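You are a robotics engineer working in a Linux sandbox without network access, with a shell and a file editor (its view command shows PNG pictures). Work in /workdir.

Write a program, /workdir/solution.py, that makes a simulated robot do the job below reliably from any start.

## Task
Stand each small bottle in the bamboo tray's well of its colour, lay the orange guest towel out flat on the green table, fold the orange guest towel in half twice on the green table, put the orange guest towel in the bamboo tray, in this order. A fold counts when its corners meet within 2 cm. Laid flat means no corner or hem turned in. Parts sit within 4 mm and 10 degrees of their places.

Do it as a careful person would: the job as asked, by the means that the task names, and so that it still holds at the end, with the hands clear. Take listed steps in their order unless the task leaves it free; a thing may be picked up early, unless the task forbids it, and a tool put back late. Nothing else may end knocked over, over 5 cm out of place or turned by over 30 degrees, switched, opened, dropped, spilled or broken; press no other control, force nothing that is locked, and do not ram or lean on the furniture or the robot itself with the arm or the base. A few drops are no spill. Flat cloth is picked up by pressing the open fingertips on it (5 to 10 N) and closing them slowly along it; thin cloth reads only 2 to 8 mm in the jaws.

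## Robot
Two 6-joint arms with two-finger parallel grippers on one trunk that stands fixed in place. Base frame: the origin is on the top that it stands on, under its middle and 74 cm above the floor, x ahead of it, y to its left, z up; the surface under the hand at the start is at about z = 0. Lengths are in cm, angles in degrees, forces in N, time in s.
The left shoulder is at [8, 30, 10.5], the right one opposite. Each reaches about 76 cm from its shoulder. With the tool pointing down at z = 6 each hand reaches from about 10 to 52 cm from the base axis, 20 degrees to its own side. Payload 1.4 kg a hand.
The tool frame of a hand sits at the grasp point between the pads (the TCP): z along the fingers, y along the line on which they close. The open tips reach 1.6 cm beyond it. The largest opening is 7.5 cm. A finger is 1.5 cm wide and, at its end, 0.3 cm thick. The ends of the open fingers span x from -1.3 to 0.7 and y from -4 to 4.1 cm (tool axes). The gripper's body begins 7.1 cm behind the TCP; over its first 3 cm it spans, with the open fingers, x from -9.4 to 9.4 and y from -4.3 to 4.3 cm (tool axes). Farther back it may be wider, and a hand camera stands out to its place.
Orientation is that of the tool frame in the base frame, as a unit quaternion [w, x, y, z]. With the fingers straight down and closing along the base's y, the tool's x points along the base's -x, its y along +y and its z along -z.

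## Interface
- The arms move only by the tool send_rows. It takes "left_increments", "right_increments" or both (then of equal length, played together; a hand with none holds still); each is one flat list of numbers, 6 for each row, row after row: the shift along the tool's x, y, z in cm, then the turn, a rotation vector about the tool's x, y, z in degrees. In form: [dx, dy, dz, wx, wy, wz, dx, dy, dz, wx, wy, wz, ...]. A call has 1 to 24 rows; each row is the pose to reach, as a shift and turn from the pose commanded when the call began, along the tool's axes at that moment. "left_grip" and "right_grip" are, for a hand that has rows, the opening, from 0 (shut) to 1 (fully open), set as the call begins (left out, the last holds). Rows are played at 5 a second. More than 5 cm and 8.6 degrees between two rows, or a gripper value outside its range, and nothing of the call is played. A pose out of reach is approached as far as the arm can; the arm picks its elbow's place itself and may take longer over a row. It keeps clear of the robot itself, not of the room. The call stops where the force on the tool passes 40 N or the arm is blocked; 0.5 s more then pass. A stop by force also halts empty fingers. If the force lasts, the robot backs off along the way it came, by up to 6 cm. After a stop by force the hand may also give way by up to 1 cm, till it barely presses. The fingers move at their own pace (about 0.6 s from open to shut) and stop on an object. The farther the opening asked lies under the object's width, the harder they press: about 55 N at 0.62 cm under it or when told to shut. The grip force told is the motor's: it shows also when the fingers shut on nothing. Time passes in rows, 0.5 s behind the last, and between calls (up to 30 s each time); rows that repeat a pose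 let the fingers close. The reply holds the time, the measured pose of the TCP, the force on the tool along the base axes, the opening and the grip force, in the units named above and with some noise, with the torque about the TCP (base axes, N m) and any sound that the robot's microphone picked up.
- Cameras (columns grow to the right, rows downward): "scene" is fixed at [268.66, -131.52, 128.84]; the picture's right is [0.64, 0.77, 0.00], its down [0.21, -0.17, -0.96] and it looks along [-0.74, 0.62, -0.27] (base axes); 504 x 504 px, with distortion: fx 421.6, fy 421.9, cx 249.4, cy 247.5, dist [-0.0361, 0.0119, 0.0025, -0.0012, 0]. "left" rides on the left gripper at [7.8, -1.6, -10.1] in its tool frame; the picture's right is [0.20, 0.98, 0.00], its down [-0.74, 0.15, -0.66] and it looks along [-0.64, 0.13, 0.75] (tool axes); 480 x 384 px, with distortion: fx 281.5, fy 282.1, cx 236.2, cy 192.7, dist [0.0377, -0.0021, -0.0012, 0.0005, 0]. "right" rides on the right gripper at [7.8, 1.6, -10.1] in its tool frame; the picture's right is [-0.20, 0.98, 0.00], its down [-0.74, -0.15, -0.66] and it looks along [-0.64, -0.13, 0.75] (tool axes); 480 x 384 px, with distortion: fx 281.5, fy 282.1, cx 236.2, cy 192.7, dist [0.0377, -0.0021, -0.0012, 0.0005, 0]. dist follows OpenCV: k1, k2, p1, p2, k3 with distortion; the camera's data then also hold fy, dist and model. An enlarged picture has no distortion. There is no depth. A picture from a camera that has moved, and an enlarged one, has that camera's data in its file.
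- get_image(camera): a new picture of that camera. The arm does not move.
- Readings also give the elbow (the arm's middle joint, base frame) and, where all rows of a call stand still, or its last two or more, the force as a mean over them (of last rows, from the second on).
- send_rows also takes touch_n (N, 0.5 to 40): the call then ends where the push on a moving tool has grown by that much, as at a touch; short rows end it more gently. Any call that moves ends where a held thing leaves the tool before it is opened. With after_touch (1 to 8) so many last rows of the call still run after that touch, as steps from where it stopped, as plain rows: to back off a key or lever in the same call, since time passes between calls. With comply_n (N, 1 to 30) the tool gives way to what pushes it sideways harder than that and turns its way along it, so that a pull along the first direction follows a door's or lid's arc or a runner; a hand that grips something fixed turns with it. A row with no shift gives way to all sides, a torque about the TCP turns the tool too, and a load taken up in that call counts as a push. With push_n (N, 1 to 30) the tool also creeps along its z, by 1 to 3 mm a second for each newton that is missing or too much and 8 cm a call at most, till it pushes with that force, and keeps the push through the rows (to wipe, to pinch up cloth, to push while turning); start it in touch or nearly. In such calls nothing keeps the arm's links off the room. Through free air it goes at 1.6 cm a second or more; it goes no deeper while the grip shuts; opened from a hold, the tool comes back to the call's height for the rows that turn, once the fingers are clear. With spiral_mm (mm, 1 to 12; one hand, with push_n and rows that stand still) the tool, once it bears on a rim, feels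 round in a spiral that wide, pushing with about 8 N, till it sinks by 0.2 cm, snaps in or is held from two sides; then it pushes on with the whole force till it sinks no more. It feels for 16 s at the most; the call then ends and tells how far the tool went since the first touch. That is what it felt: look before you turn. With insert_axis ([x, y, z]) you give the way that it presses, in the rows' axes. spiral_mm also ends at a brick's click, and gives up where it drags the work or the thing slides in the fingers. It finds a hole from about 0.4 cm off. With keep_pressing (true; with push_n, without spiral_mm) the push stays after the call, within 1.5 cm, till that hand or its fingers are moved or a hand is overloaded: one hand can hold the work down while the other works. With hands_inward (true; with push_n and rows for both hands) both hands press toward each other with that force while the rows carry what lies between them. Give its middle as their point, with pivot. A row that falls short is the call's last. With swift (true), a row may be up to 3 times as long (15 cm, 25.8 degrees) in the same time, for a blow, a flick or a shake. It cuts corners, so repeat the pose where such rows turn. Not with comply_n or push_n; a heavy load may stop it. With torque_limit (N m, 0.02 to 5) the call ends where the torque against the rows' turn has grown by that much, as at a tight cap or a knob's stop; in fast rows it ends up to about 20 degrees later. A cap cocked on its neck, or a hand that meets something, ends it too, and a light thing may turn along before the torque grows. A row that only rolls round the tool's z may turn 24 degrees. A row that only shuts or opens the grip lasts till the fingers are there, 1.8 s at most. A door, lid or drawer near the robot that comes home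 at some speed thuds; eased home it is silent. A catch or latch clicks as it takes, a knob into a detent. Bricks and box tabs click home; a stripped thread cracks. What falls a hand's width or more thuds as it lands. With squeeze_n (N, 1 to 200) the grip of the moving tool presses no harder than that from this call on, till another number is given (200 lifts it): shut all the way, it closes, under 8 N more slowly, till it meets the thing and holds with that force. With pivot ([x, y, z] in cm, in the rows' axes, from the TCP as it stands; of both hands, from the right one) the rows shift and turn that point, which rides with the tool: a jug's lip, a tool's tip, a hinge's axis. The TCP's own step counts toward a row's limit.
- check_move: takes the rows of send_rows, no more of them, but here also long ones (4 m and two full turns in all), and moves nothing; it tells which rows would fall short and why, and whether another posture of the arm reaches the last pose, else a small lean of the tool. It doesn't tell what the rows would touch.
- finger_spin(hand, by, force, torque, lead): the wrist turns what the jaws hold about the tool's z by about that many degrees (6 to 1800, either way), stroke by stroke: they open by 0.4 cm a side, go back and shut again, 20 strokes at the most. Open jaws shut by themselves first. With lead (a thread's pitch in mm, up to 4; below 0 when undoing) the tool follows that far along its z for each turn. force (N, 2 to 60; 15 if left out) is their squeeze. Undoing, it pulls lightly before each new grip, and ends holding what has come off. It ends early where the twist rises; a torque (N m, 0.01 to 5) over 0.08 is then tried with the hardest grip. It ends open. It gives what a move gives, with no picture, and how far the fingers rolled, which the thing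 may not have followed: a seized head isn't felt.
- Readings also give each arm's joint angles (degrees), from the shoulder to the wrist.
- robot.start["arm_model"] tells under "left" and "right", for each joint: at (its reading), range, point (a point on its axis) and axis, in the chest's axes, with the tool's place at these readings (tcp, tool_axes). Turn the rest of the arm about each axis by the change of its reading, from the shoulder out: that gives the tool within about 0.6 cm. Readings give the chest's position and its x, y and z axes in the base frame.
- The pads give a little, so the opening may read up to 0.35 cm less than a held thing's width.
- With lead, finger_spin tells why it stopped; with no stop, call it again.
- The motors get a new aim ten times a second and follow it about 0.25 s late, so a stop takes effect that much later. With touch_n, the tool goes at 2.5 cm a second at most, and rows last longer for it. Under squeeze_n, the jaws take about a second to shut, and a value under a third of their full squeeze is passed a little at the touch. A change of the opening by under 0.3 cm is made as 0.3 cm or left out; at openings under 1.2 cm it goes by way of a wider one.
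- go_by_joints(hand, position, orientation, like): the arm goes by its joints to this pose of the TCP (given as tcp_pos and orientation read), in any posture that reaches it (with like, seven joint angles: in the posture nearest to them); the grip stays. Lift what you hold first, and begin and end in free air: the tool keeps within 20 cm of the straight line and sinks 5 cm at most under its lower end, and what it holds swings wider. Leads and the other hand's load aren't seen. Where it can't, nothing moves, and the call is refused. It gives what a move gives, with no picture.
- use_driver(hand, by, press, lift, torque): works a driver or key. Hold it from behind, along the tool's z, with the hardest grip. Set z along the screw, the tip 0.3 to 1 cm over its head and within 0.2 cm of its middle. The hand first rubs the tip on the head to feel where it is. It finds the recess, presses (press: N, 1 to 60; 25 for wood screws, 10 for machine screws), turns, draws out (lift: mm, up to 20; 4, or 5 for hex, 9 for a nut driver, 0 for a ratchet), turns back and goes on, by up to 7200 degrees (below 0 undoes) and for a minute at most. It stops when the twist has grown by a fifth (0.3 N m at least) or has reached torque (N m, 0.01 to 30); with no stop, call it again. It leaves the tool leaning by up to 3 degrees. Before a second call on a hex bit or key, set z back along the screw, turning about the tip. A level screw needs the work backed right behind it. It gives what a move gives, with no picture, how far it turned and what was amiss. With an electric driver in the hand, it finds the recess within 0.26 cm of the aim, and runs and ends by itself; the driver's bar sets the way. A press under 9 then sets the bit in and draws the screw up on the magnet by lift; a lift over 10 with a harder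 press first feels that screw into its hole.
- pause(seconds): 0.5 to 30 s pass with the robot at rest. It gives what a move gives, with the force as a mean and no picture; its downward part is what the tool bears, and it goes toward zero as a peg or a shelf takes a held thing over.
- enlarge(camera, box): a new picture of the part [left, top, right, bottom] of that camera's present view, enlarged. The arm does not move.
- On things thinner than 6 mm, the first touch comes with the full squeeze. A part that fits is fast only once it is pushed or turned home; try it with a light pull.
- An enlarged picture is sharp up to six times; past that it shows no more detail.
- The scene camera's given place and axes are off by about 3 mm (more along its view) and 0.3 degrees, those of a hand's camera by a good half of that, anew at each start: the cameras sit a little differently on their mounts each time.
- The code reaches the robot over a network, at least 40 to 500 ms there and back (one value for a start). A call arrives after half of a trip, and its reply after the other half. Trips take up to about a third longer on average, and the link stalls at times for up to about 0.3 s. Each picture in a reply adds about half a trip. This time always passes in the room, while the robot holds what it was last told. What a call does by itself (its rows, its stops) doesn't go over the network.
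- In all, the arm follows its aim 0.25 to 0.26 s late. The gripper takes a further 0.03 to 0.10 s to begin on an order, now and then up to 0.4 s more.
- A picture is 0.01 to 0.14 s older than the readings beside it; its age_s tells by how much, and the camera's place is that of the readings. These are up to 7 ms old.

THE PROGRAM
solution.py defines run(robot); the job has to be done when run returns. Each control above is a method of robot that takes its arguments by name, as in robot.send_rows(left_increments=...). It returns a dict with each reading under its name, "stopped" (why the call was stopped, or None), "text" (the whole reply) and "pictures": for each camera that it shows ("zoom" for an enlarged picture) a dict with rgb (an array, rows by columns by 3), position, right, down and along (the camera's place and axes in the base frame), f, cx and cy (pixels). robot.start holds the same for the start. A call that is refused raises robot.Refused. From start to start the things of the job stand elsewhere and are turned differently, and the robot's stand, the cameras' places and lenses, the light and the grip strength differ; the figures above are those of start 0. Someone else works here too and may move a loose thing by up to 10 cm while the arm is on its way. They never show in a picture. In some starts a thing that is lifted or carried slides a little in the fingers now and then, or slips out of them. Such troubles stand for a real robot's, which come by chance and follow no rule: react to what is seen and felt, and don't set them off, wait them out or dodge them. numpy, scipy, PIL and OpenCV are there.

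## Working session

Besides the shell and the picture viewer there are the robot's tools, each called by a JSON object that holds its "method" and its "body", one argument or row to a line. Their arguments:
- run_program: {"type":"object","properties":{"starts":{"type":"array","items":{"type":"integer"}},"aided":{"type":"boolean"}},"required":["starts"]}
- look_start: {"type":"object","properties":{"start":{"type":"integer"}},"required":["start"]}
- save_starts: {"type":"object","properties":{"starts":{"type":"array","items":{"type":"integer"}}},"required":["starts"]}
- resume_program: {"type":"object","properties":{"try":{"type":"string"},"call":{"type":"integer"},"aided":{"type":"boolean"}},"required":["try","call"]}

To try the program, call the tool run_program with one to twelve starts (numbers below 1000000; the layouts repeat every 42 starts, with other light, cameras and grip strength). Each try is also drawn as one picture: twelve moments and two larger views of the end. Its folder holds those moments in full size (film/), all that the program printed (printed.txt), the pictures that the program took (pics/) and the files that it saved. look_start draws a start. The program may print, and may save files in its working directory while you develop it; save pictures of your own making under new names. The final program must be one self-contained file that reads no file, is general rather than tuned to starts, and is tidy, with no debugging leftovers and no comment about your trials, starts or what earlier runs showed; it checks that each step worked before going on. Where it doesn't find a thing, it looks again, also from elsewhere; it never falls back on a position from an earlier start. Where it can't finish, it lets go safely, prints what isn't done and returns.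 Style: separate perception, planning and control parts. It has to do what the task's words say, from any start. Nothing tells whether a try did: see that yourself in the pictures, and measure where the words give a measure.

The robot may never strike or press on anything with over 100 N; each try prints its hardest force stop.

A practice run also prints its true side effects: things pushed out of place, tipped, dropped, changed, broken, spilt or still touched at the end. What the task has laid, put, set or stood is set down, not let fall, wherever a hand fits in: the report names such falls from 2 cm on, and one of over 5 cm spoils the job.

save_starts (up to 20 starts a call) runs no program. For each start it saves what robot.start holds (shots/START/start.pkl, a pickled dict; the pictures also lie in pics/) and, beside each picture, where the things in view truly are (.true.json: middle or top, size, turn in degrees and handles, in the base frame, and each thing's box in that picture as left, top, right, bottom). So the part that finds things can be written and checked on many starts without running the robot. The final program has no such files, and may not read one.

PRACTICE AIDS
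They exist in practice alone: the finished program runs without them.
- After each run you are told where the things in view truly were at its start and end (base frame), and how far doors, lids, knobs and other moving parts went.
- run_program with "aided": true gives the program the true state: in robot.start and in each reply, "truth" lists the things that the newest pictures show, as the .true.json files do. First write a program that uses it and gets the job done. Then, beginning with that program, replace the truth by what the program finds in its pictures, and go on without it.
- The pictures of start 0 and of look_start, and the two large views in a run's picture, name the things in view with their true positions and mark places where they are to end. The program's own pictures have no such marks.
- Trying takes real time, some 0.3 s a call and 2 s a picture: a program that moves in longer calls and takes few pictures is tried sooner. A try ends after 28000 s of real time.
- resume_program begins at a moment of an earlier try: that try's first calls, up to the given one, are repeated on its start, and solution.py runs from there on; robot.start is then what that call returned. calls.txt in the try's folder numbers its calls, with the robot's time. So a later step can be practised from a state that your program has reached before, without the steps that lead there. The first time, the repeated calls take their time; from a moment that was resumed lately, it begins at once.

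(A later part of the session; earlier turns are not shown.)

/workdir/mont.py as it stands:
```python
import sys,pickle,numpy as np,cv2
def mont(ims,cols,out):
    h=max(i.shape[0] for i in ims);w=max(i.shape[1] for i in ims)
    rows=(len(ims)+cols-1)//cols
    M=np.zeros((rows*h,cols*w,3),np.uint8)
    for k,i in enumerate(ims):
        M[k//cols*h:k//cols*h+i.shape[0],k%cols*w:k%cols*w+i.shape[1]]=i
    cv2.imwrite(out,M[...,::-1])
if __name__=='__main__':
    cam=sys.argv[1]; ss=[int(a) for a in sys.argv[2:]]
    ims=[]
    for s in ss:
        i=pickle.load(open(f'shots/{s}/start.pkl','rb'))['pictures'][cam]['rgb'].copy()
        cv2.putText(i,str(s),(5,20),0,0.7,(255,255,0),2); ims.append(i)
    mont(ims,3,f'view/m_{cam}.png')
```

View /workdir/view/m_scene.png

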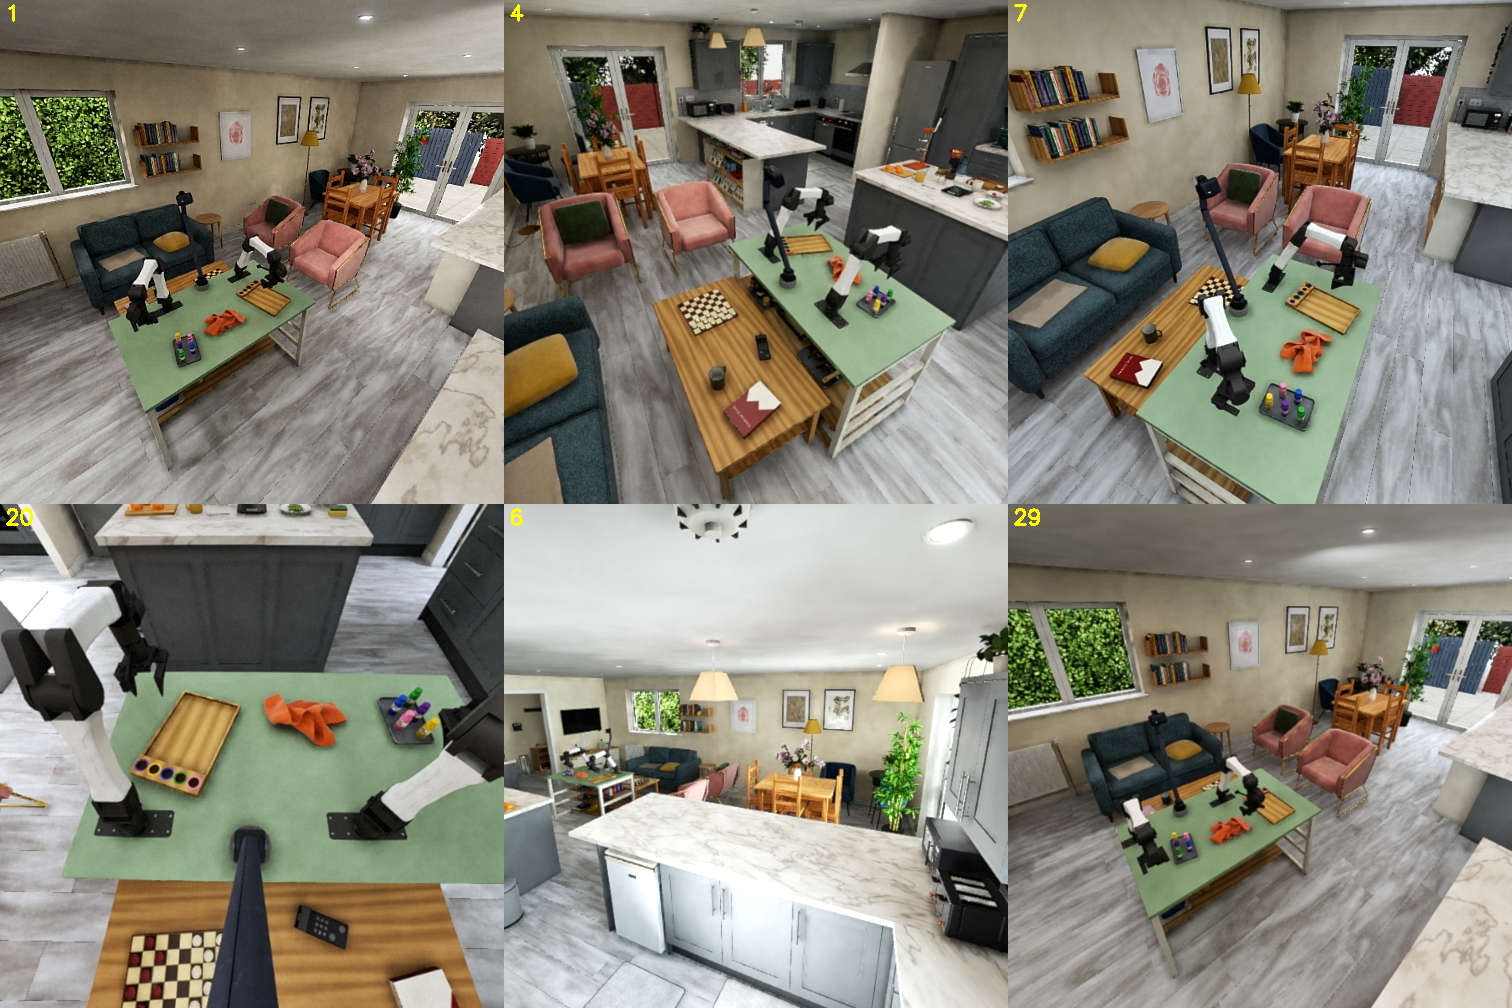

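View /workdir/view/m_left.png

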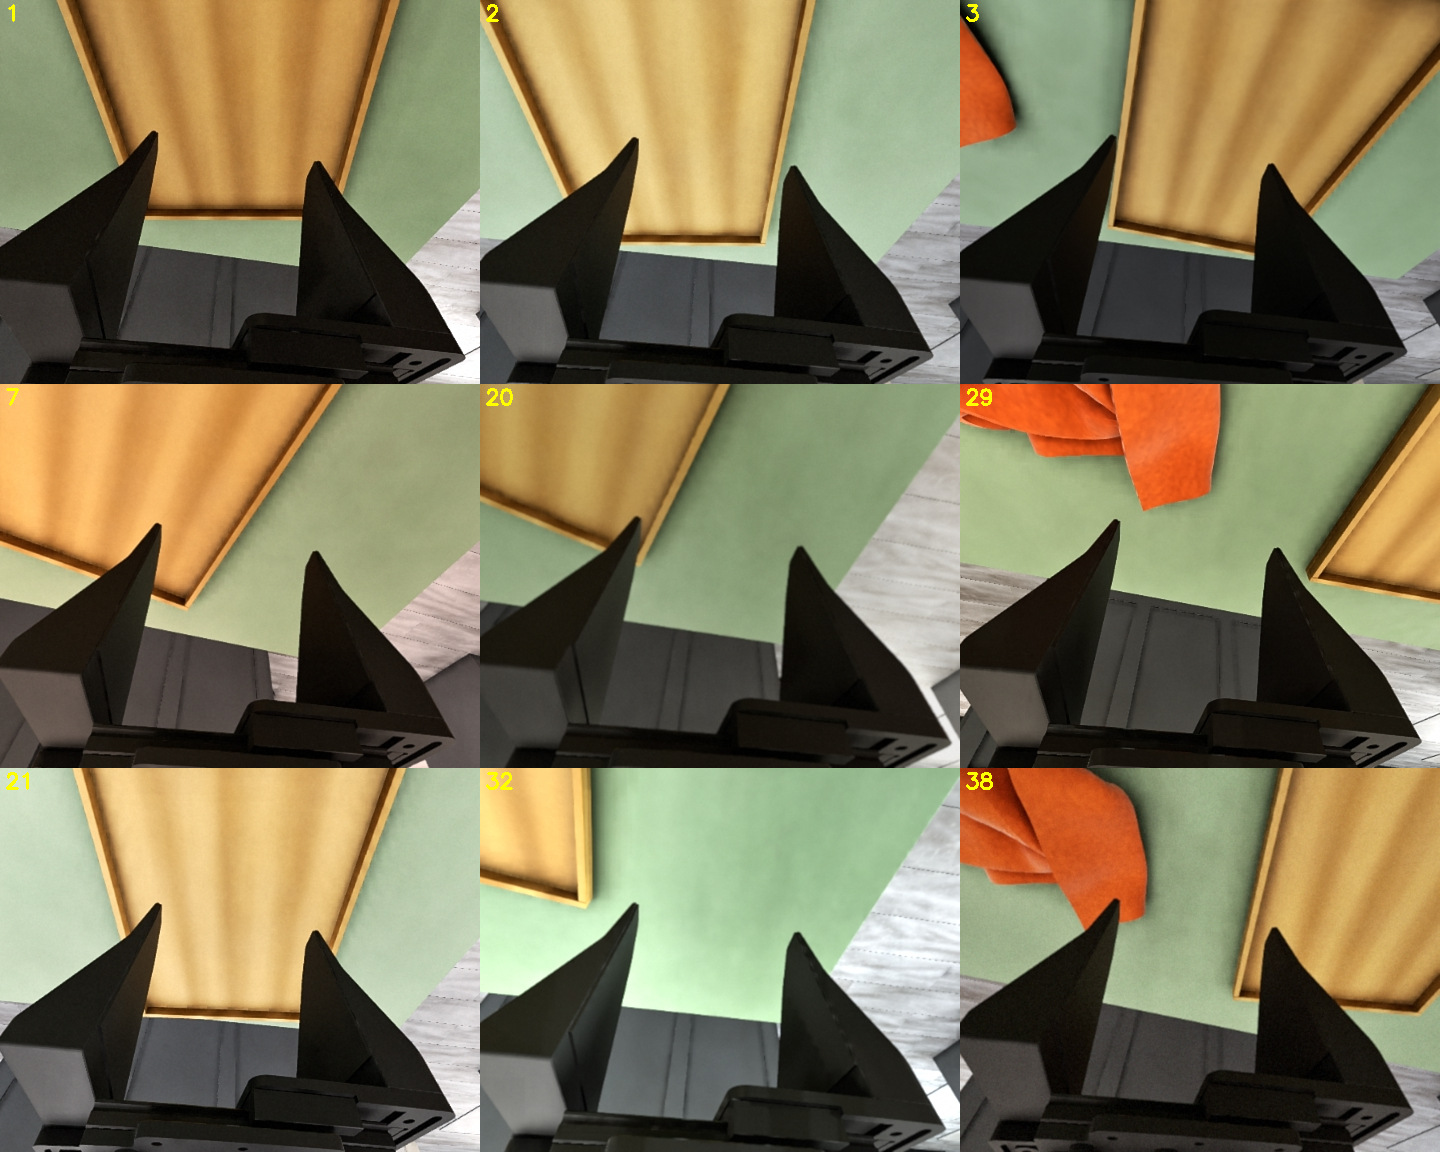

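View /workdir/view/m_right.png

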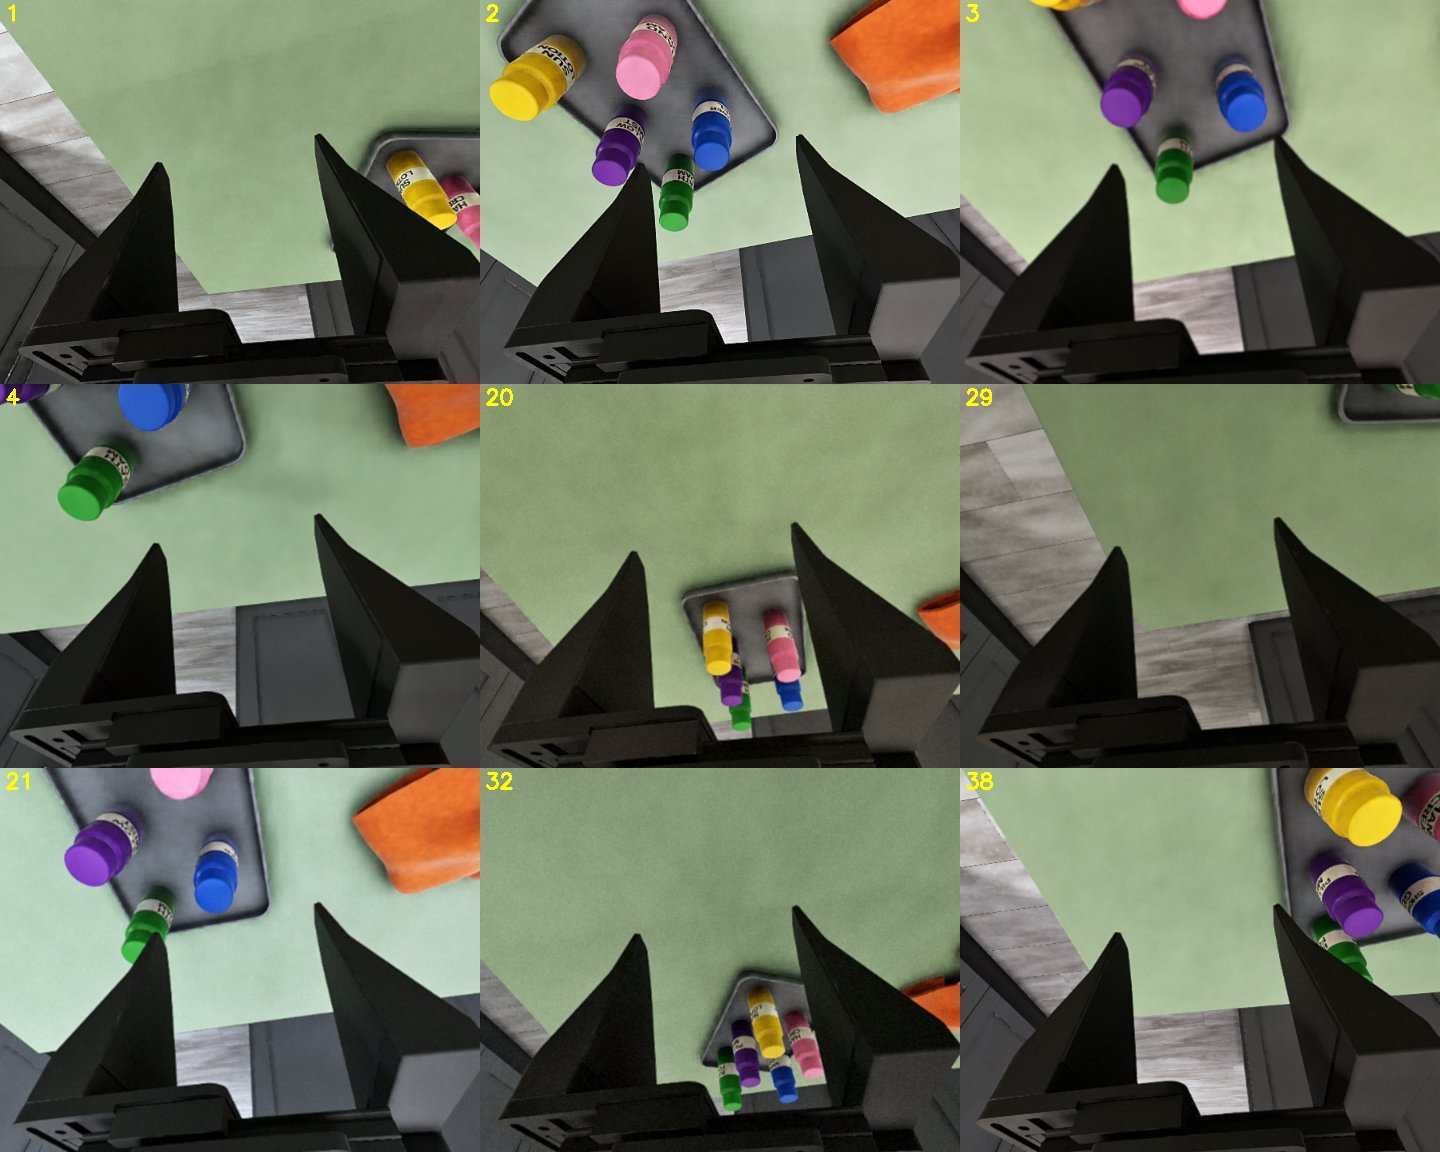

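```bash
cd /workdir; cat > kin0.py <<'E'
import pickle,numpy as np
from scipy.spatial.transform import Rotation as Rot
def load(s): return pickle.load(open(f'shots/{s}/start.pkl','rb'))
IDX=[0,1,3,4,5,6]
class Kin:
    def __init__(s,m,chest):
        s.at=np.array(m['at'])[IDX]; s.rng=np.array(m['range'])[IDX]
        s.pt=np.array(m['point'])[IDX]+chest; s.ax=np.array(m['axis'])[IDX]
        s.ax/=np.linalg.norm(s.ax,axis=1)[:,None]
        s.p=np.array(m['tcp'])+chest; s.R=np.array(m['tool_axes']).T
    def fk(s,q):
        R=s.R.copy();p=s.p.copy()
        for i in range(5,-1,-1):
            Q=Rot.from_rotvec(s.ax[i]*np.radians(q[i]-s.at[i])).as_matrix()
            p=s.pt[i]+Q@(p-s.pt[i]);R=Q@R
        return p,R
if __name__=='__main__':
    np.set_printoptions(precision=3,suppress=True,linewidth=150)
    for st in (0,1,6,20):
      d=load(st)
      for h in('left','right'):
        k=Kin(d['arm_model'][h],np.array(d['chest position']))
        q=np.array([0,0,90,90,90,0.])
        p,R=k.fk(q);print(st,h,p,R.ravel())
        # joint points at the reference
        pts=[]
        for j in range(6):
            x=k.pt[j].copy()
            for i in range(j-1,-1,-1):
                Q=Rot.from_rotvec(k.ax[i]*np.radians(q[i]-k.at[i])).as_matrix(); x=k.pt[i]+Q@(x-k.pt[i])
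            pts.append(x)
        if st==0:print(np.array(pts))
        c=d['pictures'][h]; w,x,y,z=d[h+'_orientation'];Rt=Rot.from_quat([x,y,z,w]).as_matrix()
        print('   cam',Rt.T@(c['position']-d[h+'_tcp_pos']),(Rt.T@np.array([c['right'],c['down'],c['along']]).T).T.ravel(),c['f'],c['cx'],c['cy'],c['dist'])
E
python3 kin0.py
cat > pnp0.py <<'E'
import json,numpy as np,cv2
from kin0 import *
from scipy.optimize import least_squares
np.set_printoptions(precision=2,suppress=True,linewidth=150)
def boxpts(o):
    c=np.array(o['centre']);s=np.array(o['size'])/2;a=np.radians(o['yaw'])
    P=np.array([[i,j,k] for i in(-1,1) for j in(-1,1) for k in(-1,1)])*s
    return P@Rot.from_rotvec([0,0,a]).as_matrix().T+c
def cyl(o):
    c=np.array(o['centre']);a=np.linspace(0,6.283,40)
    return np.concatenate([np.c_[r*np.cos(a),r*np.sin(a),0*a+z] for r,z in((1.4,-3.9),(1.4,1.9),(1.2,3.9))])+c
for st in range(44):
    d=load(st);c=d['pictures']['right']
    T=[o for o in json.load(open(f'shots/{st}/pics/000_right.true.json'))['things'] if 'box' in o and 'bottle' in o['name'] and min(o['box'])>1 and o['box'][2]<478]
    if len(T)<4: continue
    R0=np.array([c['right'],c['down'],c['along']]);K=np.array([[c['f'],0,c['cx']],[0,c['fy'],c['cy']],[0,0,1]])
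    def res(x):
        R=R0@Rot.from_rotvec(np.radians(x[:3])).as_matrix().T;r=[]
        for o in T:
            u=cv2.projectPoints((cyl(o)-c['position']-x[3:])@R.T,np.zeros(3),np.zeros(3),K,c['dist'])[0][:,0]
            r+=list(np.r_[u.min(0),u.max(0)]-o['box'])
        return np.array(r)
    s=least_squares(res,np.zeros(6),diff_step=None,x_scale=1,method='lm',)
    print(st,len(T),s.x,np.sqrt(np.mean(s.fun**2)).round(2),np.sqrt(np.mean(res(np.zeros(6))**2)).round(1))
E
python3 pnp0.py
```

```text
0 left [28.087 30.003 18.864] [-1.  0.  0.  0.  1. -0. -0. -0. -1.]
[[ 5.99  30.01   6.4  ]
 [ 7.99  30.008 10.49 ]
 [ 7.993 30.005 36.892]
 [32.488 30.01  42.891]
 [36.436 30.007 35.49 ]
 [32.496 30.013 31.961]]
   cam [ 7.793 -1.584 -9.975] [ 0.202  0.979 -0.001 -0.739  0.152 -0.656 -0.642  0.134  0.755] 281.5 236.2 192.7 [ 0.038 -0.002 -0.001  0.001  0.   ]
0 right [ 28.088 -29.99   18.865] [-1.  0.  0.  0.  1. -0. -0. -0. -1.]
[[  5.99  -29.99    6.4  ]
 [  7.99  -29.989  10.49 ]
 [  7.992 -29.989  36.891]
 [ 32.49  -29.993  42.894]
 [ 36.441 -29.991  35.494]
 [ 32.492 -29.995  31.964]]
   cam [  7.813   1.655 -10.155] [-0.202  0.979  0.001 -0.739 -0.152 -0.656 -0.642 -0.133  0.755] 281.5 236.2 192.7 [ 0.038 -0.002 -0.001  0.001  0.   ]
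1 left [28.106 29.998 18.884] [-1.  0.  0.  0.  1. -0. -0. -0. -1.]
   cam [ 7.794 -1.614 -9.915] [ 0.205  0.979 -0.001 -0.74   0.154 -0.655 -0.641  0.135  0.756] 281.5 236.2 192.7 [ 0.038 -0.002 -0.001  0.001  0.   ]
1 right [ 28.109 -30.006  18.884] [-1.  0. -0.  0.  1. -0.  0. -0. -1.]
   cam [  7.84    1.582 -10.1  ] [-0.201  0.98   0.001 -0.739 -0.151 -0.657 -0.643 -0.133  0.754] 281.5 236.2 192.7 [ 0.038 -0.002 -0.001  0.001  0.   ]
6 left [28.098 29.994 18.887] [-1.  0. -0.  0.  1.  0.  0.  0. -1.]
   cam [ 7.754 -1.604 -9.89 ] [ 0.204  0.979 -0.001 -0.737  0.153 -0.658 -0.644  0.135  0.753] 281.5 236.2 192.7 [ 0.038 -0.002 -0.001  0.001  0.   ]
6 right [ 28.099 -30.012  18.887] [-1.  0.  0.  0.  1. -0. -0. -0. -1.]
   cam [  7.647   1.572 -10.135] [-0.202  0.979 -0.    -0.739 -0.152 -0.657 -0.643 -0.132  0.754] 281.5 236.2 192.7 [ 0.038 -0.002 -0.001  0.001  0.   ]
20 left [28.108 29.987 18.862] [-1. -0.  0. -0.  1. -0. -0. -0. -1.]
   cam [ 7.753 -1.584 -9.898] [ 0.202  0.979 -0.002 -0.739  0.151 -0.656 -0.642  0.133  0.755] 281.5 236.2 192.7 [ 0.038 -0.002 -0.001  0.001  0.   ]
20 right [ 28.109 -30.013  18.867] [-1.  0.  0.  0.  1. -0. -0. -0. -1.]
   cam [  7.671   1.67  -10.143] [-0.204  0.979  0.001 -0.74  -0.153 -0.655 -0.641 -0.134  0.755] 281.5 236.2 192.7 [ 0.038 -0.002 -0.001  0.001  0.   ]
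0 5 [ 0.23  0.37 -0.49 -0.13  0.05  0.2 ] 1.3 3.4
2 5 [ 1.13 -1.13 -5.11 -0.11  0.43 -0.07] 0.75 6.8
6 5 [ 0.39  2.18 -6.39  0.73  0.7   0.51] 2.17 9.0
8 5 [ 1.35  2.26  1.5   0.26 -0.53  0.85] 2.13 3.7
10 5 [ 0.02  0.57  3.52  0.08 -0.58  0.54] 1.47 4.8
12 4 [-3.51 -7.81 -1.58 -2.86  2.15 -0.31] 7.73 11.0
14 4 [-1.23  0.1   0.76 -0.14  0.06  0.46] 0.99 4.9
17 4 [-9.98  7.46  9.96  1.11 -1.59 12.79] 16.88 28.2
18 5 [ 0.58  0.27  1.36 -0.26 -0.35  0.46] 0.93 2.0
19 4 [ -3.42  12.85 -12.33   3.19   4.78   9.69] 12.44 21.9
20 5 [2.02 3.51 0.56 0.18 1.07 1.46] 1.62 13.7
23 4 [-5.28  3.93 -0.38  1.4   1.87  1.18] 6.27 7.6
25 5 [-0.67  0.19  3.51 -0.1  -0.15  0.3 ] 3.01 6.6
26 4 [-10.63  10.45   6.21   5.05   2.16   4.36] 6.02 10.9
31 4 [-4.28 15.02  2.06  5.77  1.36  6.78] 6.68 12.3
32 5 [3.77 0.57 3.76 0.2  0.2  0.55] 0.81 21.5
35 4 [-0.71 -1.87  2.24 -0.39 -0.07 -0.11] 0.94 3.4
36 5 [ 3.29  2.66  1.02 -0.1   0.4   1.33] 2.2 13.5
40 4 [ 1.13  0.96 -1.92  0.06  0.08  0.48] 0.61 6.3
42 4 [ 0.37  0.69  0.23 -0.2   0.13  0.72] 1.33 2.4
```

```bash
cd /workdir; cat > lib0.py <<'E'
import numpy as np, cv2, pickle
from scipy.spatial.transform import Rotation as Rot
np.set_printoptions(precision=2,suppress=True,linewidth=160)
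def Rx(a): return Rot.from_rotvec([np.radians(a),0,0]).as_matrix()
def Ry(a): return Rot.from_rotvec([0,np.radians(a),0]).as_matrix()
def Rz(a): return Rot.from_rotvec([0,0,np.radians(a)]).as_matrix()
DOWN=np.diag([-1.,1,-1])
SIDE={'left':1,'right':-1}
LO=np.array([-148,-88,2,-88,-88,-118.]);HI=np.array([148,118,175,88,88,118.])
def fk(hand,q,full=False):
    """q: azimuth, shoulder, elbow, wrist pitch, wrist lean, roll (about base z when pointing down)"""
    R=Rz(q[0]);p=np.array([6,30.*SIDE[hand],10.5])+R@[2,0,0];pts=[p]
    R=R@Ry(q[1]);p=p+R@[0,0,26.4];pts.append(p)
    R=R@Ry(q[2]-90);p=p+R@[24.5,0,6.0];pts.append(p)
    R=R@Ry(q[3]-90);p=p+R@[0,0,-7.4];pts.append(p)
    R=R@Rx(q[4])@Rz(q[5]);p=p+R@[-4.4,0,-16.62];pts.append(p)
    return (p,R@DOWN,pts) if full else (p,R@DOWN)
def q_of(hand,angles):
    a=np.array(angles,float);s=SIDE[hand]
    return np.array([-s*a[0],a[1],a[3],a[4],s*(a[5]-90),s*a[6]])
def angles_of(hand,q):
    s=SIDE[hand];return [-s*q[0],q[1],0,q[2],q[3],90+s*q[4],s*q[5]]
def ik(hand,p,Rt):
    R=Rt@DOWN;W=np.array(p)-R@[-4.4,0,-16.62]-[6,30.*SIDE[hand],10.5]
    az=np.degrees(np.arctan2(W[1],W[0]));M=Rz(-az)@R
    pitch,lean,roll=Rot.from_matrix(M).as_euler('YXZ',degrees=True)
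    a=np.radians(pitch);x=np.hypot(W[0],W[1])-2+7.4*np.sin(a);z=W[2]+7.4*np.cos(a)
    L1,L2=26.4,np.hypot(24.5,6);d=np.hypot(x,z);c=(d*d-L1*L1-L2*L2)/(2*L1*L2)
    if abs(c)>1: return None
    b=np.arccos(c);sh=np.degrees(np.arctan2(x,z)-np.arctan2(L2*np.sin(b),L1+L2*np.cos(b)))
    el=np.degrees(b+np.arctan2(6,24.5))
    return np.array([az,sh,el,pitch+180-sh-el,lean,roll])
def margin(q): return -99 if q is None else min((q-LO).min(),(HI-q).min(),q[2]-25)
def cam_in_tool(hand):
    s=SIDE[hand]
    C=np.array([[0.203*s,0.979,0],[-0.739,0.152*s,-0.656],[-0.642,0.133*s,0.755]])
    u,_,v=np.linalg.svd(C);return np.array([7.8,-1.6*s,-10.1]),(u@v).T
def quat_R(o): return Rot.from_quat([o[1],o[2],o[3],o[0]]).as_matrix()
def R_quat(R): q=Rot.from_matrix(R).as_quat();return [float(q[3]),float(q[0]),float(q[1]),float(q[2])]
E
cat > t1.py <<'E'
from lib0 import *
for st in (0,1,20):
  d=pickle.load(open(f'shots/{st}/start.pkl','rb'))
  for h in SIDE:
    q=q_of(h,d[h+'_joint angles']);p,R=fk(h,q);print(p-d[h+'_tcp_pos'],np.degrees(Rot.from_matrix(R.T@quat_R(d[h+'_orientation'])).as_rotvec()),ik(h,p,R)-q)
d=pickle.load(open('shots/2/start.pkl','rb'))
im=d['pictures']['right']['rgb'];mask=cv2.erode((im.max(2)>75).astype(np.uint8),np.ones((5,5)));mask[300:]=0;mask[270:,330:]=0
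mask[:130]=1
rng=np.random.default_rng(0)
from scipy.optimize import minimize
def score(q,G,verbose=False):
    p,R,pts=fk('right',q,True);c,C=cam_in_tool('right');c=p+R@c;C=R@C
    X=(G-c)@C
    if X[:,2].min()<1: return -9
    u=X[:,:2]/X[:,2:]*282+[236,192]
    ok=(u[:,0]>8)&(u[:,0]<472)&(u[:,1]>8)&(u[:,1]<376)
    ui=u.clip(0,[479,383]).astype(int);ok&=mask[ui[:,1],ui[:,0]]>0
    el=np.degrees(np.arcsin(c[2]/np.linalg.norm(G-c,axis=1)))
    if verbose: print('q',q,'cam',c,'along',C[:,2],'tcp',p,'cover',ok.mean(),'el',el.min(),el.mean())
    return ok.mean()+el.mean()/150-(p[2]<12)
for cx,cy,sx,sy in((35,0,36,56),(35,0,56,36),(35,-10,36,30),(35,-30,22,22)):
    G=np.array([[cx+a*sx,cy+b*sy,0] for a in np.linspace(-.5,.5,9) for b in np.linspace(-.5,.5,9)])
    Q=rng.uniform([-60,-50,22,-85,-85,-115],[110,60,170,85,85,115],(6000,6))
    S=np.array([score(q,G) for q in Q]);best=[]
    for q in Q[np.argsort(-S)[:5]]:
        s=score(q,G)
        for it in range(700):
            q2=np.clip(q+rng.normal(0,6*(1-it/800),6)*(rng.random(6)<.5),[-140,-80,22,-85,-85,-115],[140,110,170,85,85,115]);s2=score(q2,G)
            if s2>s:q,s=q2,s2
        score(q,G,True)
    print()
E
python3 t1.py
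```

```text
[0.01 0.04 0.02] [ 0.03 -0.03 -0.01] [ 0.  0.  0.  0.  0. -0.]
[0.03 0.04 0.04] [-0.03 -0.03  0.01] [-0. -0.  0.  0. -0.  0.]
[0.02 0.03 0.03] [ 0.03 -0.03  0.09] [ 0.  0. -0.  0.  0. -0.]
[ 0.03  0.01 -0.01] [-0.08  0.05  0.04] [-0.  0. -0.  0.  0.  0.]
[-0.01  0.    0.01] [ 0.03  0.01 -0.01] [ 0. -0.  0. -0.  0. -0.]
[-0.01  0.    0.02] [-0.07 -0.01 -0.  ] [ 0. -0.  0. -0. -0. -0.]
q [ 55.87 -30.46  88.9   85.    12.02 -84.74] cam [  2.45 -11.39  42.47] along [ 0.66  0.11 -0.75] tcp [10.57 -9.45 32.68] cover 0.8024691358024691 el 33.531034819690525 48.73352379558733
q [-35.83 -20.   140.88  74.59  73.19 -50.92] cam [ 20.4  -28.96  30.32] along [ 0.39  0.4  -0.83] tcp [ 25.64 -23.34  20.01] cover 0.8148148148148148 el 24.798741113953398 44.01492128208054
q [ 53.34 -38.68 101.1   84.92   5.34 -35.61] cam [  1.16 -21.47  31.88] along [ 0.81  0.4  -0.43] tcp [ 11.21 -16.14  25.88] cover 0.8888888888888888 el 23.986203980539738 38.00989051801183
q [ 45.95 -35.26  90.94  84.82  17.25 -85.62] cam [  3.46 -12.97  43.55] along [ 0.64  0.1  -0.76] tcp [ 11.5  -11.21  33.66] cover 0.7901234567901234 el 34.11388807543278 49.77302167640499
q [ 95.71 -30.35 106.12  85.   -48.59 110.79] cam [ 17.3  -14.29  43.47] along [ 0.11  0.24 -0.96] tcp [ 19.37 -11.12  31.18] cover 0.9012345679012346 el 38.15278343865531 58.106134148544946

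q [-17.66 -15.79 116.54  75.04  62.49 -75.86] cam [ 27.15 -24.74  37.55] along [ 0.2   0.32 -0.93] tcp [ 29.9  -20.07  25.89] cover 0.8765432098765432 el 33.94398742022303 51.27158192332988
q [  -4.83  -38.56  135.54   53.04   56.24 -104.14] cam [ 22.21 -19.55  35.08] along [ 0.23  0.28 -0.93] tcp [ 25.36 -15.39  23.32] cover 0.8518518518518519 el 32.32207929697422 52.113305729647685
q [ 87.24 -44.2   93.44  85.   -47.17 115.  ] cam [ 18.89 -27.48  50.37] along [ 0.15  0.59 -0.79] tcp [ 21.4  -19.89  40.29] cover 0.8148148148148148 el 38.486036048542594 55.37108014408885
q [ 72.72 -18.24  74.34  85.   -36.53 115.  ] cam [ 23.81 -17.57  52.14] along [ 0.09  0.5  -0.86] tcp [ 25.55 -11.25  41.08] cover 0.7530864197530864 el 44.5730093199776 63.08811235519885
q [-25.56  -3.14 128.37  70.42  69.   -65.59] cam [ 29.31 -29.73  29.8 ] along [ 0.12  0.47 -0.87] tcp [ 31.07 -23.2   18.86] cover 0.9012345679012346 el 27.02636687410169 41.78462120722038

q [-22.43 -36.39 121.89  64.41  54.99 -93.61] cam [ 22.67 -23.61  39.76] along [ 0.4   0.11 -0.91] tcp [ 28.07 -21.66  28.25] cover 0.8518518518518519 el 43.637452798864885 62.39006897674991
q [ 50.23 -26.27 100.89  85.   -23.31  29.22] cam [ 14.83 -29.97  31.62] along [ 0.64  0.58 -0.51] tcp [ 23.02 -22.91  24.67] cover 0.8518518518518519 el 31.411833292926364 47.82040156702109
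q [ 54.01 -20.45  94.03  83.75   6.06 -70.3 ] cam [ 5.78 -8.78 35.28] along [ 0.69 -0.01 -0.72] tcp [14.33 -8.53 25.67] cover 0.8641975308641975 el 35.24203963252958 50.211522714627876
q [  49.31  -35.08  127.96   46.13   -7.95 -113.97] cam [16.07 -3.73 29.52] along [ 0.58 -0.3  -0.76] tcp [23.61 -6.94 19.6 ] cover 0.8395061728395061 el 34.703766864837355 54.40072867963399
q [ 84.95 -19.32 110.59  79.64 -52.58  86.78] cam [ 19.88 -15.25  38.77] along [ 0.24  0.3  -0.92] tcp [ 23.55 -11.61  27.  ] cover 0.8518518518518519 el 44.96245253963368 63.974132446255744

q [  6.03  -9.08  81.41  83.41 -16.36  83.17] cam [ 28.1  -41.02  39.08] along [ 0.52  0.44 -0.73] tcp [ 34.75 -35.88  29.34] cover 0.8888888888888888 el 54.0210787488789 69.39723494487758
q [ 44.99 -24.77 100.35  85.   -35.21 115.  ] cam [ 28.63 -26.25  41.99] along [ 0.07  0.19 -0.98] tcp [ 30.03 -24.14  29.39] cover 0.9382716049382716 el 61.51232561847134 75.09654408788693
q [-46.86 -17.01  80.95  84.55  36.37 -79.01] cam [ 26.85 -32.13  46.93] along [ 0.29 -0.43 -0.85] tcp [ 31.09 -37.27  35.93] cover 0.8765432098765432 el 63.67355215063236 75.93963186735047
q [ -30.82  -22.56   80.15   85.     12.52 -115.  ] cam [ 30.45 -31.14  47.94] along [-0.   -0.41 -0.91] tcp [ 31.01 -36.19  36.13] cover 0.9135802469135802 el 67.63568497230654 78.07249256117916
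q [ 18.46 -21.02 108.8   74.85 -23.75  70.28] cam [ 23.37 -37.53  31.86] along [ 0.5   0.39 -0.77] tcp [ 29.82 -33.1   21.65] cover 0.8641975308641975 el 47.43785183018423 64.46575283688614
```

```bash
cd /workdir; cat > solution.py <<'E'
import sys,time,os,pickle
sys.path.insert(0,'/workdir')
from lib0 import *
def run(robot):
    print(os.getcwd(), [a for a in dir(robot) if not a.startswith('_')])
    log=[]
    def goq(h,q):
        p,R=fk(h,q);t=time.time()
        try: r=robot.go_by_joints(hand=h,position=[float(v) for v in p],orientation=R_quat(R),like=[float(v) for v in angles_of(h,q)])
        except robot.Refused as e: print('refused',e);return
        print(h,np.array(q),'got',q_of(h,r[h+'_joint angles'])-q,'dp',r[h+'_tcp_pos']-p,'F',r[h+'_wrist_force'],r['clock'],r['stopped'],round(time.time()-t,1))
        t=time.time();im=robot.get_image(camera=h);print('   pic',round(time.time()-t,1),im['clock']);log.append((h,q,r,im))
        return r
    r=goq('right',[0,-5,95,85,0,0]);print(r['text']);print(log[-1][3]['text'],log[-1][3].keys())
    goq('right',[18,-21,108,75,-24,70])
    goq('right',[45,-25,100,85,-35,113])
    goq('right',[80,-22,85,85,-42,113])
    goq('right',[50,0,85,85,-42,100])
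    goq('right',[45,0,95,85,0,0])
    r=robot.send_rows(right_increments=[0,0,0,0,0,0]);print(r['text'],r['pictures'].keys())
    goq('right',[-17,-16,116,75,62,-76])
    goq('left',[0,-5,95,85,0,0])
    goq('left',[-18,-21,108,75,24,-70])
    goq('left',[-30,-30,110,85,35,-113])
    goq('left',[30,-30,110,85,-35,113])
    goq('left',[0,-45,135,85,0,0])
    goq('left',[-80,-22,85,85,42,-113])
    r=robot.enlarge(camera='scene',box=[100,280,250,380]);print(r['text'],{k:v for k,v in r['pictures']['zoom'].items() if k!='rgb'},r['pictures']['zoom']['rgb'].shape)
    pickle.dump(log,open('log.pkl','wb'))
E
```

```text
(no output)
```

{"method": "run_program", "body": {
  "starts": [0],
  "aided": true
}}

```text
start 0: the program crashed; ended at 2 s after 2 calls; force stops 0; side effects: none; picture: runs/005_start0/film.png
truly, at the start (base frame, cm): bamboo tray middle [33.8, 30.1, 1.3], turned 113.0 degrees; small hand cream bottle middle [39.1, -32.6, 4.3], turned 73.0 degrees; small bath foam bottle middle [46.3, -41.2, 4.3], turned 73.0 degrees; small shower gel bottle middle [45.1, -34.4, 4.3], turned 73.0 degrees; small sun lotion bottle middle [34.4, -37.6, 4.3], turned 73.0 degrees; small pillow mist bottle middle [40.3, -39.4, 4.3], turned 73.0 degrees; orange guest towel middle [40.5, -7.4, 2.0], its own corners [[37.7, -16.3, 0.3], [45.3, -4.3, 0.3], [49.2, 0.9, 2.8], [32.4, -15.0, 0.3]], 27% lying open; bamboo tray top [36.3, 31.1, 0.6], turned 113.0 degrees; small grey tray middle [41.2, -36.4, 0.7], turned 73.0 degrees; sugar lumps carton middle [25.4, 33.9, -25.0], turned 90.0 degrees; rosehip tea tin middle [25.4, 26.0, -26.6], turned 90.0 degrees
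truly, at the end (base frame, cm): bamboo tray middle [33.8, 30.1, 1.3], turned 113.0 degrees; small hand cream bottle middle [39.1, -32.6, 4.3], turned 73.0 degrees; small bath foam bottle middle [46.3, -41.2, 4.3], turned 73.0 degrees; small shower gel bottle middle [45.1, -34.4, 4.3], turned 73.0 degrees; small sun lotion bottle middle [34.4, -37.6, 4.3], turned 73.0 degrees; small pillow mist bottle middle [40.3, -39.4, 4.3], turned 73.0 degrees; orange guest towel middle [40.5, -7.4, 2.0], its own corners [[37.7, -16.3, 0.3], [45.3, -4.3, 0.3], [49.2, 0.9, 2.8], [32.4, -15.0, 0.3]], 27% lying open; bamboo tray top [36.3, 31.1, 0.6], turned 113.0 degrees; small grey tray middle [41.2, -36.4, 0.7], turned 73.0 degrees; sugar lumps carton middle [25.4, 33.9, -25.0], turned 90.0 degrees; rosehip tea tin middle [25.4, 26.0, -26.6], turned 90.0 degrees
/workdir/runs/005_start0 ['Refused', 'start']
right [ 0 -5 95 85  0  0] got [ 0.2  0.1  0.  -0.1 -0.1 -0.3] dp [ 0.07  0.06 -0.02] F [1.1, 0.3, 0.3] 1.2 None 1.1
Traceback (most recent call last):
  File "solution.py", line 14, in run
    r=goq('right',[0,-5,95,85,0,0]);print(r['text']);print(log[-1][3]['text'],log[-1][3].keys())
  File "solution.py", line 12, in goq
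    t=time.time();im=robot.get_image(camera=h);print('   pic',round(time.time()-t,1),im['clock']);log.append((h,q,r,im))
                                                                                     ~~^^^^^^^^^
KeyError: 'clock'
```

```bash
cd /workdir; sed -i "s/,im\['clock'\])/)/" solution.py
```

```text
(no output)
```

{"method": "run_program", "body": {
  "starts": [0],
  "aided": true
}}

```text
start 0: the program ran to its end; ended at 22 s after 27 calls; force stops 0; side effects: none; picture: runs/006_start0/film.png
truly, at the start (base frame, cm): bamboo tray middle [33.8, 30.1, 1.3], turned 113.0 degrees; small hand cream bottle middle [39.1, -32.6, 4.3], turned 73.0 degrees; small bath foam bottle middle [46.3, -41.2, 4.3], turned 73.0 degrees; small shower gel bottle middle [45.1, -34.4, 4.3], turned 73.0 degrees; small sun lotion bottle middle [34.4, -37.6, 4.3], turned 73.0 degrees; small pillow mist bottle middle [40.3, -39.4, 4.3], turned 73.0 degrees; orange guest towel middle [40.5, -7.4, 2.0], its own corners [[37.7, -16.3, 0.3], [45.3, -4.3, 0.3], [49.2, 0.9, 2.8], [32.4, -15.0, 0.3]], 27% lying open; bamboo tray top [36.3, 31.1, 0.6], turned 113.0 degrees; small grey tray middle [41.2, -36.4, 0.7], turned 73.0 degrees; sugar lumps carton middle [25.4, 33.9, -25.0], turned 90.0 degrees; rosehip tea tin middle [25.4, 26.0, -26.6], turned 90.0 degrees
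truly, at the end (base frame, cm): bamboo tray middle [33.8, 30.1, 1.3], turned 113.0 degrees; small hand cream bottle middle [39.1, -32.6, 4.3], turned 73.0 degrees; small bath foam bottle middle [46.3, -41.2, 4.3], turned 73.0 degrees; small shower gel bottle middle [45.1, -34.4, 4.3], turned 73.0 degrees; small sun lotion bottle middle [34.4, -37.6, 4.3], turned 73.0 degrees; small pillow mist bottle middle [40.3, -39.4, 4.3], turned 73.0 degrees; orange guest towel middle [40.5, -7.4, 2.0], its own corners [[37.7, -16.3, 0.3], [45.3, -4.3, 0.3], [49.2, 0.9, 2.8], [32.4, -15.0, 0.3]], 27% lying open; green table top [28.0, -5.0, 0.0], turned 90.0 degrees; bamboo tray top [36.3, 31.1, 0.6], turned 113.0 degrees; small grey tray middle [41.2, -36.4, 0.7], turned 73.0 degrees
00  85 -35 113] got [-0.1 -0.2  0.2 -0.4  0.3  0.1] dp [-0.02  0.04 -0.05] F [0.9, 0.4, -1.5] 4.3 None 1.0
   pic 0.7
right [ 80 -22  85  85 -42 113] got [ 0.2  0.   0.2 -0.1  0.  -0.1] dp [-0.05  0.08 -0.06] F [1.5, -0.2, -1.5] 5.8 None 1.0
   pic 1.1
right [ 50   0  85  85 -42 100] got [ 0.1 -0.1  0.   0.  -0.3  0. ] dp [-0.01 -0.03  0.13] F [-1.6, -1.8, -2.1] 7.3 None 1.0
   pic 0.7
right [45  0 95 85  0  0] got [ 0.2 -0.1  0.1  0.  -0.2 -0.1] dp [-0.05 -0.   -0.01] F [-1.2, -1.1, -1.2] 9.1 None 1.0
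   pic 0.7
clock: 10.3
left_tcp_pos: [39.86, 29.75, 12.85]
left_orientation: [0.002, 0.0, 1.0, -0.002]
left_wrist_force: [0.0, 0.4, 0.1]
left_mean force: [-0.54, -0.21, -0.1]
left_ft_torque: [-0.01, -0.03, 0.0]
left_width: 7.51
left_grip_force: 0.0
left_joint angles: [0.3, 24.8, 0.0, 73.4, 81.6, 89.8, 0.3]
left_elbow: [19.1, 29.89, 34.51]
right_tcp_pos: [21.89, -14.07, 16.71]
right_orientation: [0.0, -0.383, 0.924, -0.001]
right_wrist_force: [-0.2, -0.9, 0.3]
right_mean force: [-0.91, -0.59, -0.41]
right_ft_torque: [-0.02, 0.05, -0.02]
right_width: 7.51
right_grip_force: 0.0
right_joint angles: [45.2, -0.1, 0.0, 95.1, 85.0, 90.1, 0.0]
right_elbow: [7.4, -28.61, 36.89]
right joints allow a turn about the tool's z of: [120.0, -120.0]
chest position: [-0.01, 0.01, 10.49]
chest axes: [[1.0, 0.0, 0.0], [0.0, 1.0, 0.0], [0.0, 0.0, 1.0]] dict_keys([])
right [-17 -16 116  75  62 -76] got [ 0.   0.   0.   0.  -0.2 -0.1] dp [ 0.   -0.   -0.06] F [0.7, -1.5, 0.6] 11.9 None 1.3
   pic 1.1
left [ 0 -5 95 85  0  0] got [-0.2  0.3 -0.3  0.3  0.1  0.3] dp [ 0.   -0.06  0.02] F [1.2, -0.6, 0.8] 13.4 None 1.1
   pic 0.7
left [-18 -21 108  75  24 -70] got [-0.2  0.1  0.   0.2  0.1  0.3] dp [-0.05 -0.06 -0.03] F [0.5, -0.7, 1.2] 15.0 None 0.9
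   pic 0.7
left [ -30  -30  110   85   35 -113] got [ 0.1  0.  -0.2 -0.1 -0.4  0.2] dp [ 0.03 -0.05  0.01] F [0.5, -0.1, 0.9] 16.4 None 1.0
   pic 0.7
left [ 30 -30 110  85 -35 113] got [-0.1 -0.1  0.1 -0.3  0.2  0. ] dp [ 0.03  0.04 -0.01] F [-0.5, -0.8, -0.2] 19.0 None 1.4
   pic 1.1
refused it found no way there; nothing moved
left [ -80  -22   85   85   42 -113] got [ 0.1 -0.1  0.  -0.3 -0.5  0. ] dp [-0.05 -0.09 -0.01] F [0.0, 0.5, -1.8] 21.7 None 1.5
   pic 0.8
3.34 times; it has an f, cx and cy of its own {'position': array([ 268.66, -131.52,  128.84]), 'right': array([0.64, 0.77, 0.  ]), 'down': array([ 0.21, -0.17, -0.96]), 'along': array([-0.74,  0.62, -0.27]), 'f': 1409.4, 'cx': 501.7, 'cy': -24.4, 'age_s': 0.103} (504, 504, 3)
```

```bash
cd /workdir; ls runs/006_start0 runs/006_start0/pics runs/006_start0/film | head -80; cat runs/006_start0/calls.txt | cut -c1-150 | head -8; cat > mrun.py <<'E'
import sys,glob,cv2,numpy as np,os
from mont import mont
run=glob.glob(f'runs/{int(sys.argv[1]):03d}_*')[0] if sys.argv[1].isdigit() else sys.argv[1]
pat=sys.argv[2] if len(sys.argv)>2 else 'pics/*.png'
fs=sorted(glob.glob(run+'/'+pat))
if len(sys.argv)>3: fs=eval('fs['+sys.argv[3]+']')
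cols=int(sys.argv[4]) if len(sys.argv)>4 else 3
sc=float(sys.argv[5]) if len(sys.argv)>5 else 1
ims=[]
for f in fs:
    i=cv2.imread(f)[...,::-1].copy();i=cv2.resize(i,None,fx=sc,fy=sc,interpolation=cv2.INTER_AREA);cv2.putText(i,os.path.basename(f)[:-4],(4,14),0,0.5,(255,255,0),1);ims.append(i)
mont(ims,cols,'view/m.png');print(len(fs))
E
python3 mrun.py 6 'pics/*.png' '3:' 4 0.9
```

```text
runs/006_start0:
calls.txt
film
film.png
log.pkl
pics
printed.txt
solution.py

runs/006_start0/film:
00_0s.png
01_0s.png
02_6s.png
03_6s.png
04_6s.png
05_12s.png
06_12s.png
07_19s.png
08_19s.png
09_19s.png
10_22s.png
11_22s.png

runs/006_start0/pics:
000_left.json
000_left.png
000_right.json
000_right.png
000_scene.json
000_scene.png
002_right.json
002_right.png
004_right.json
004_right.png
006_right.json
006_right.png
009_right.json
009_right.png
011_right.json
011_right.png
013_right.json
013_right.png
017_right.json
017_right.png
019_left.json
019_left.png
021_left.json
021_left.png
023_left.json
023_left.png
026_left.json
026_left.png
029_left.json
029_left.png
030_zoom.json
030_zoom.png
1 1.2 s go_by_joints
2 1.4 s get_image
3 2.8 s go_by_joints
4 3.0 s get_image
5 4.3 s go_by_joints
6 4.4 s get_image
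7 5.8 s go_by_joints
8 6.0 s get_image
13
```

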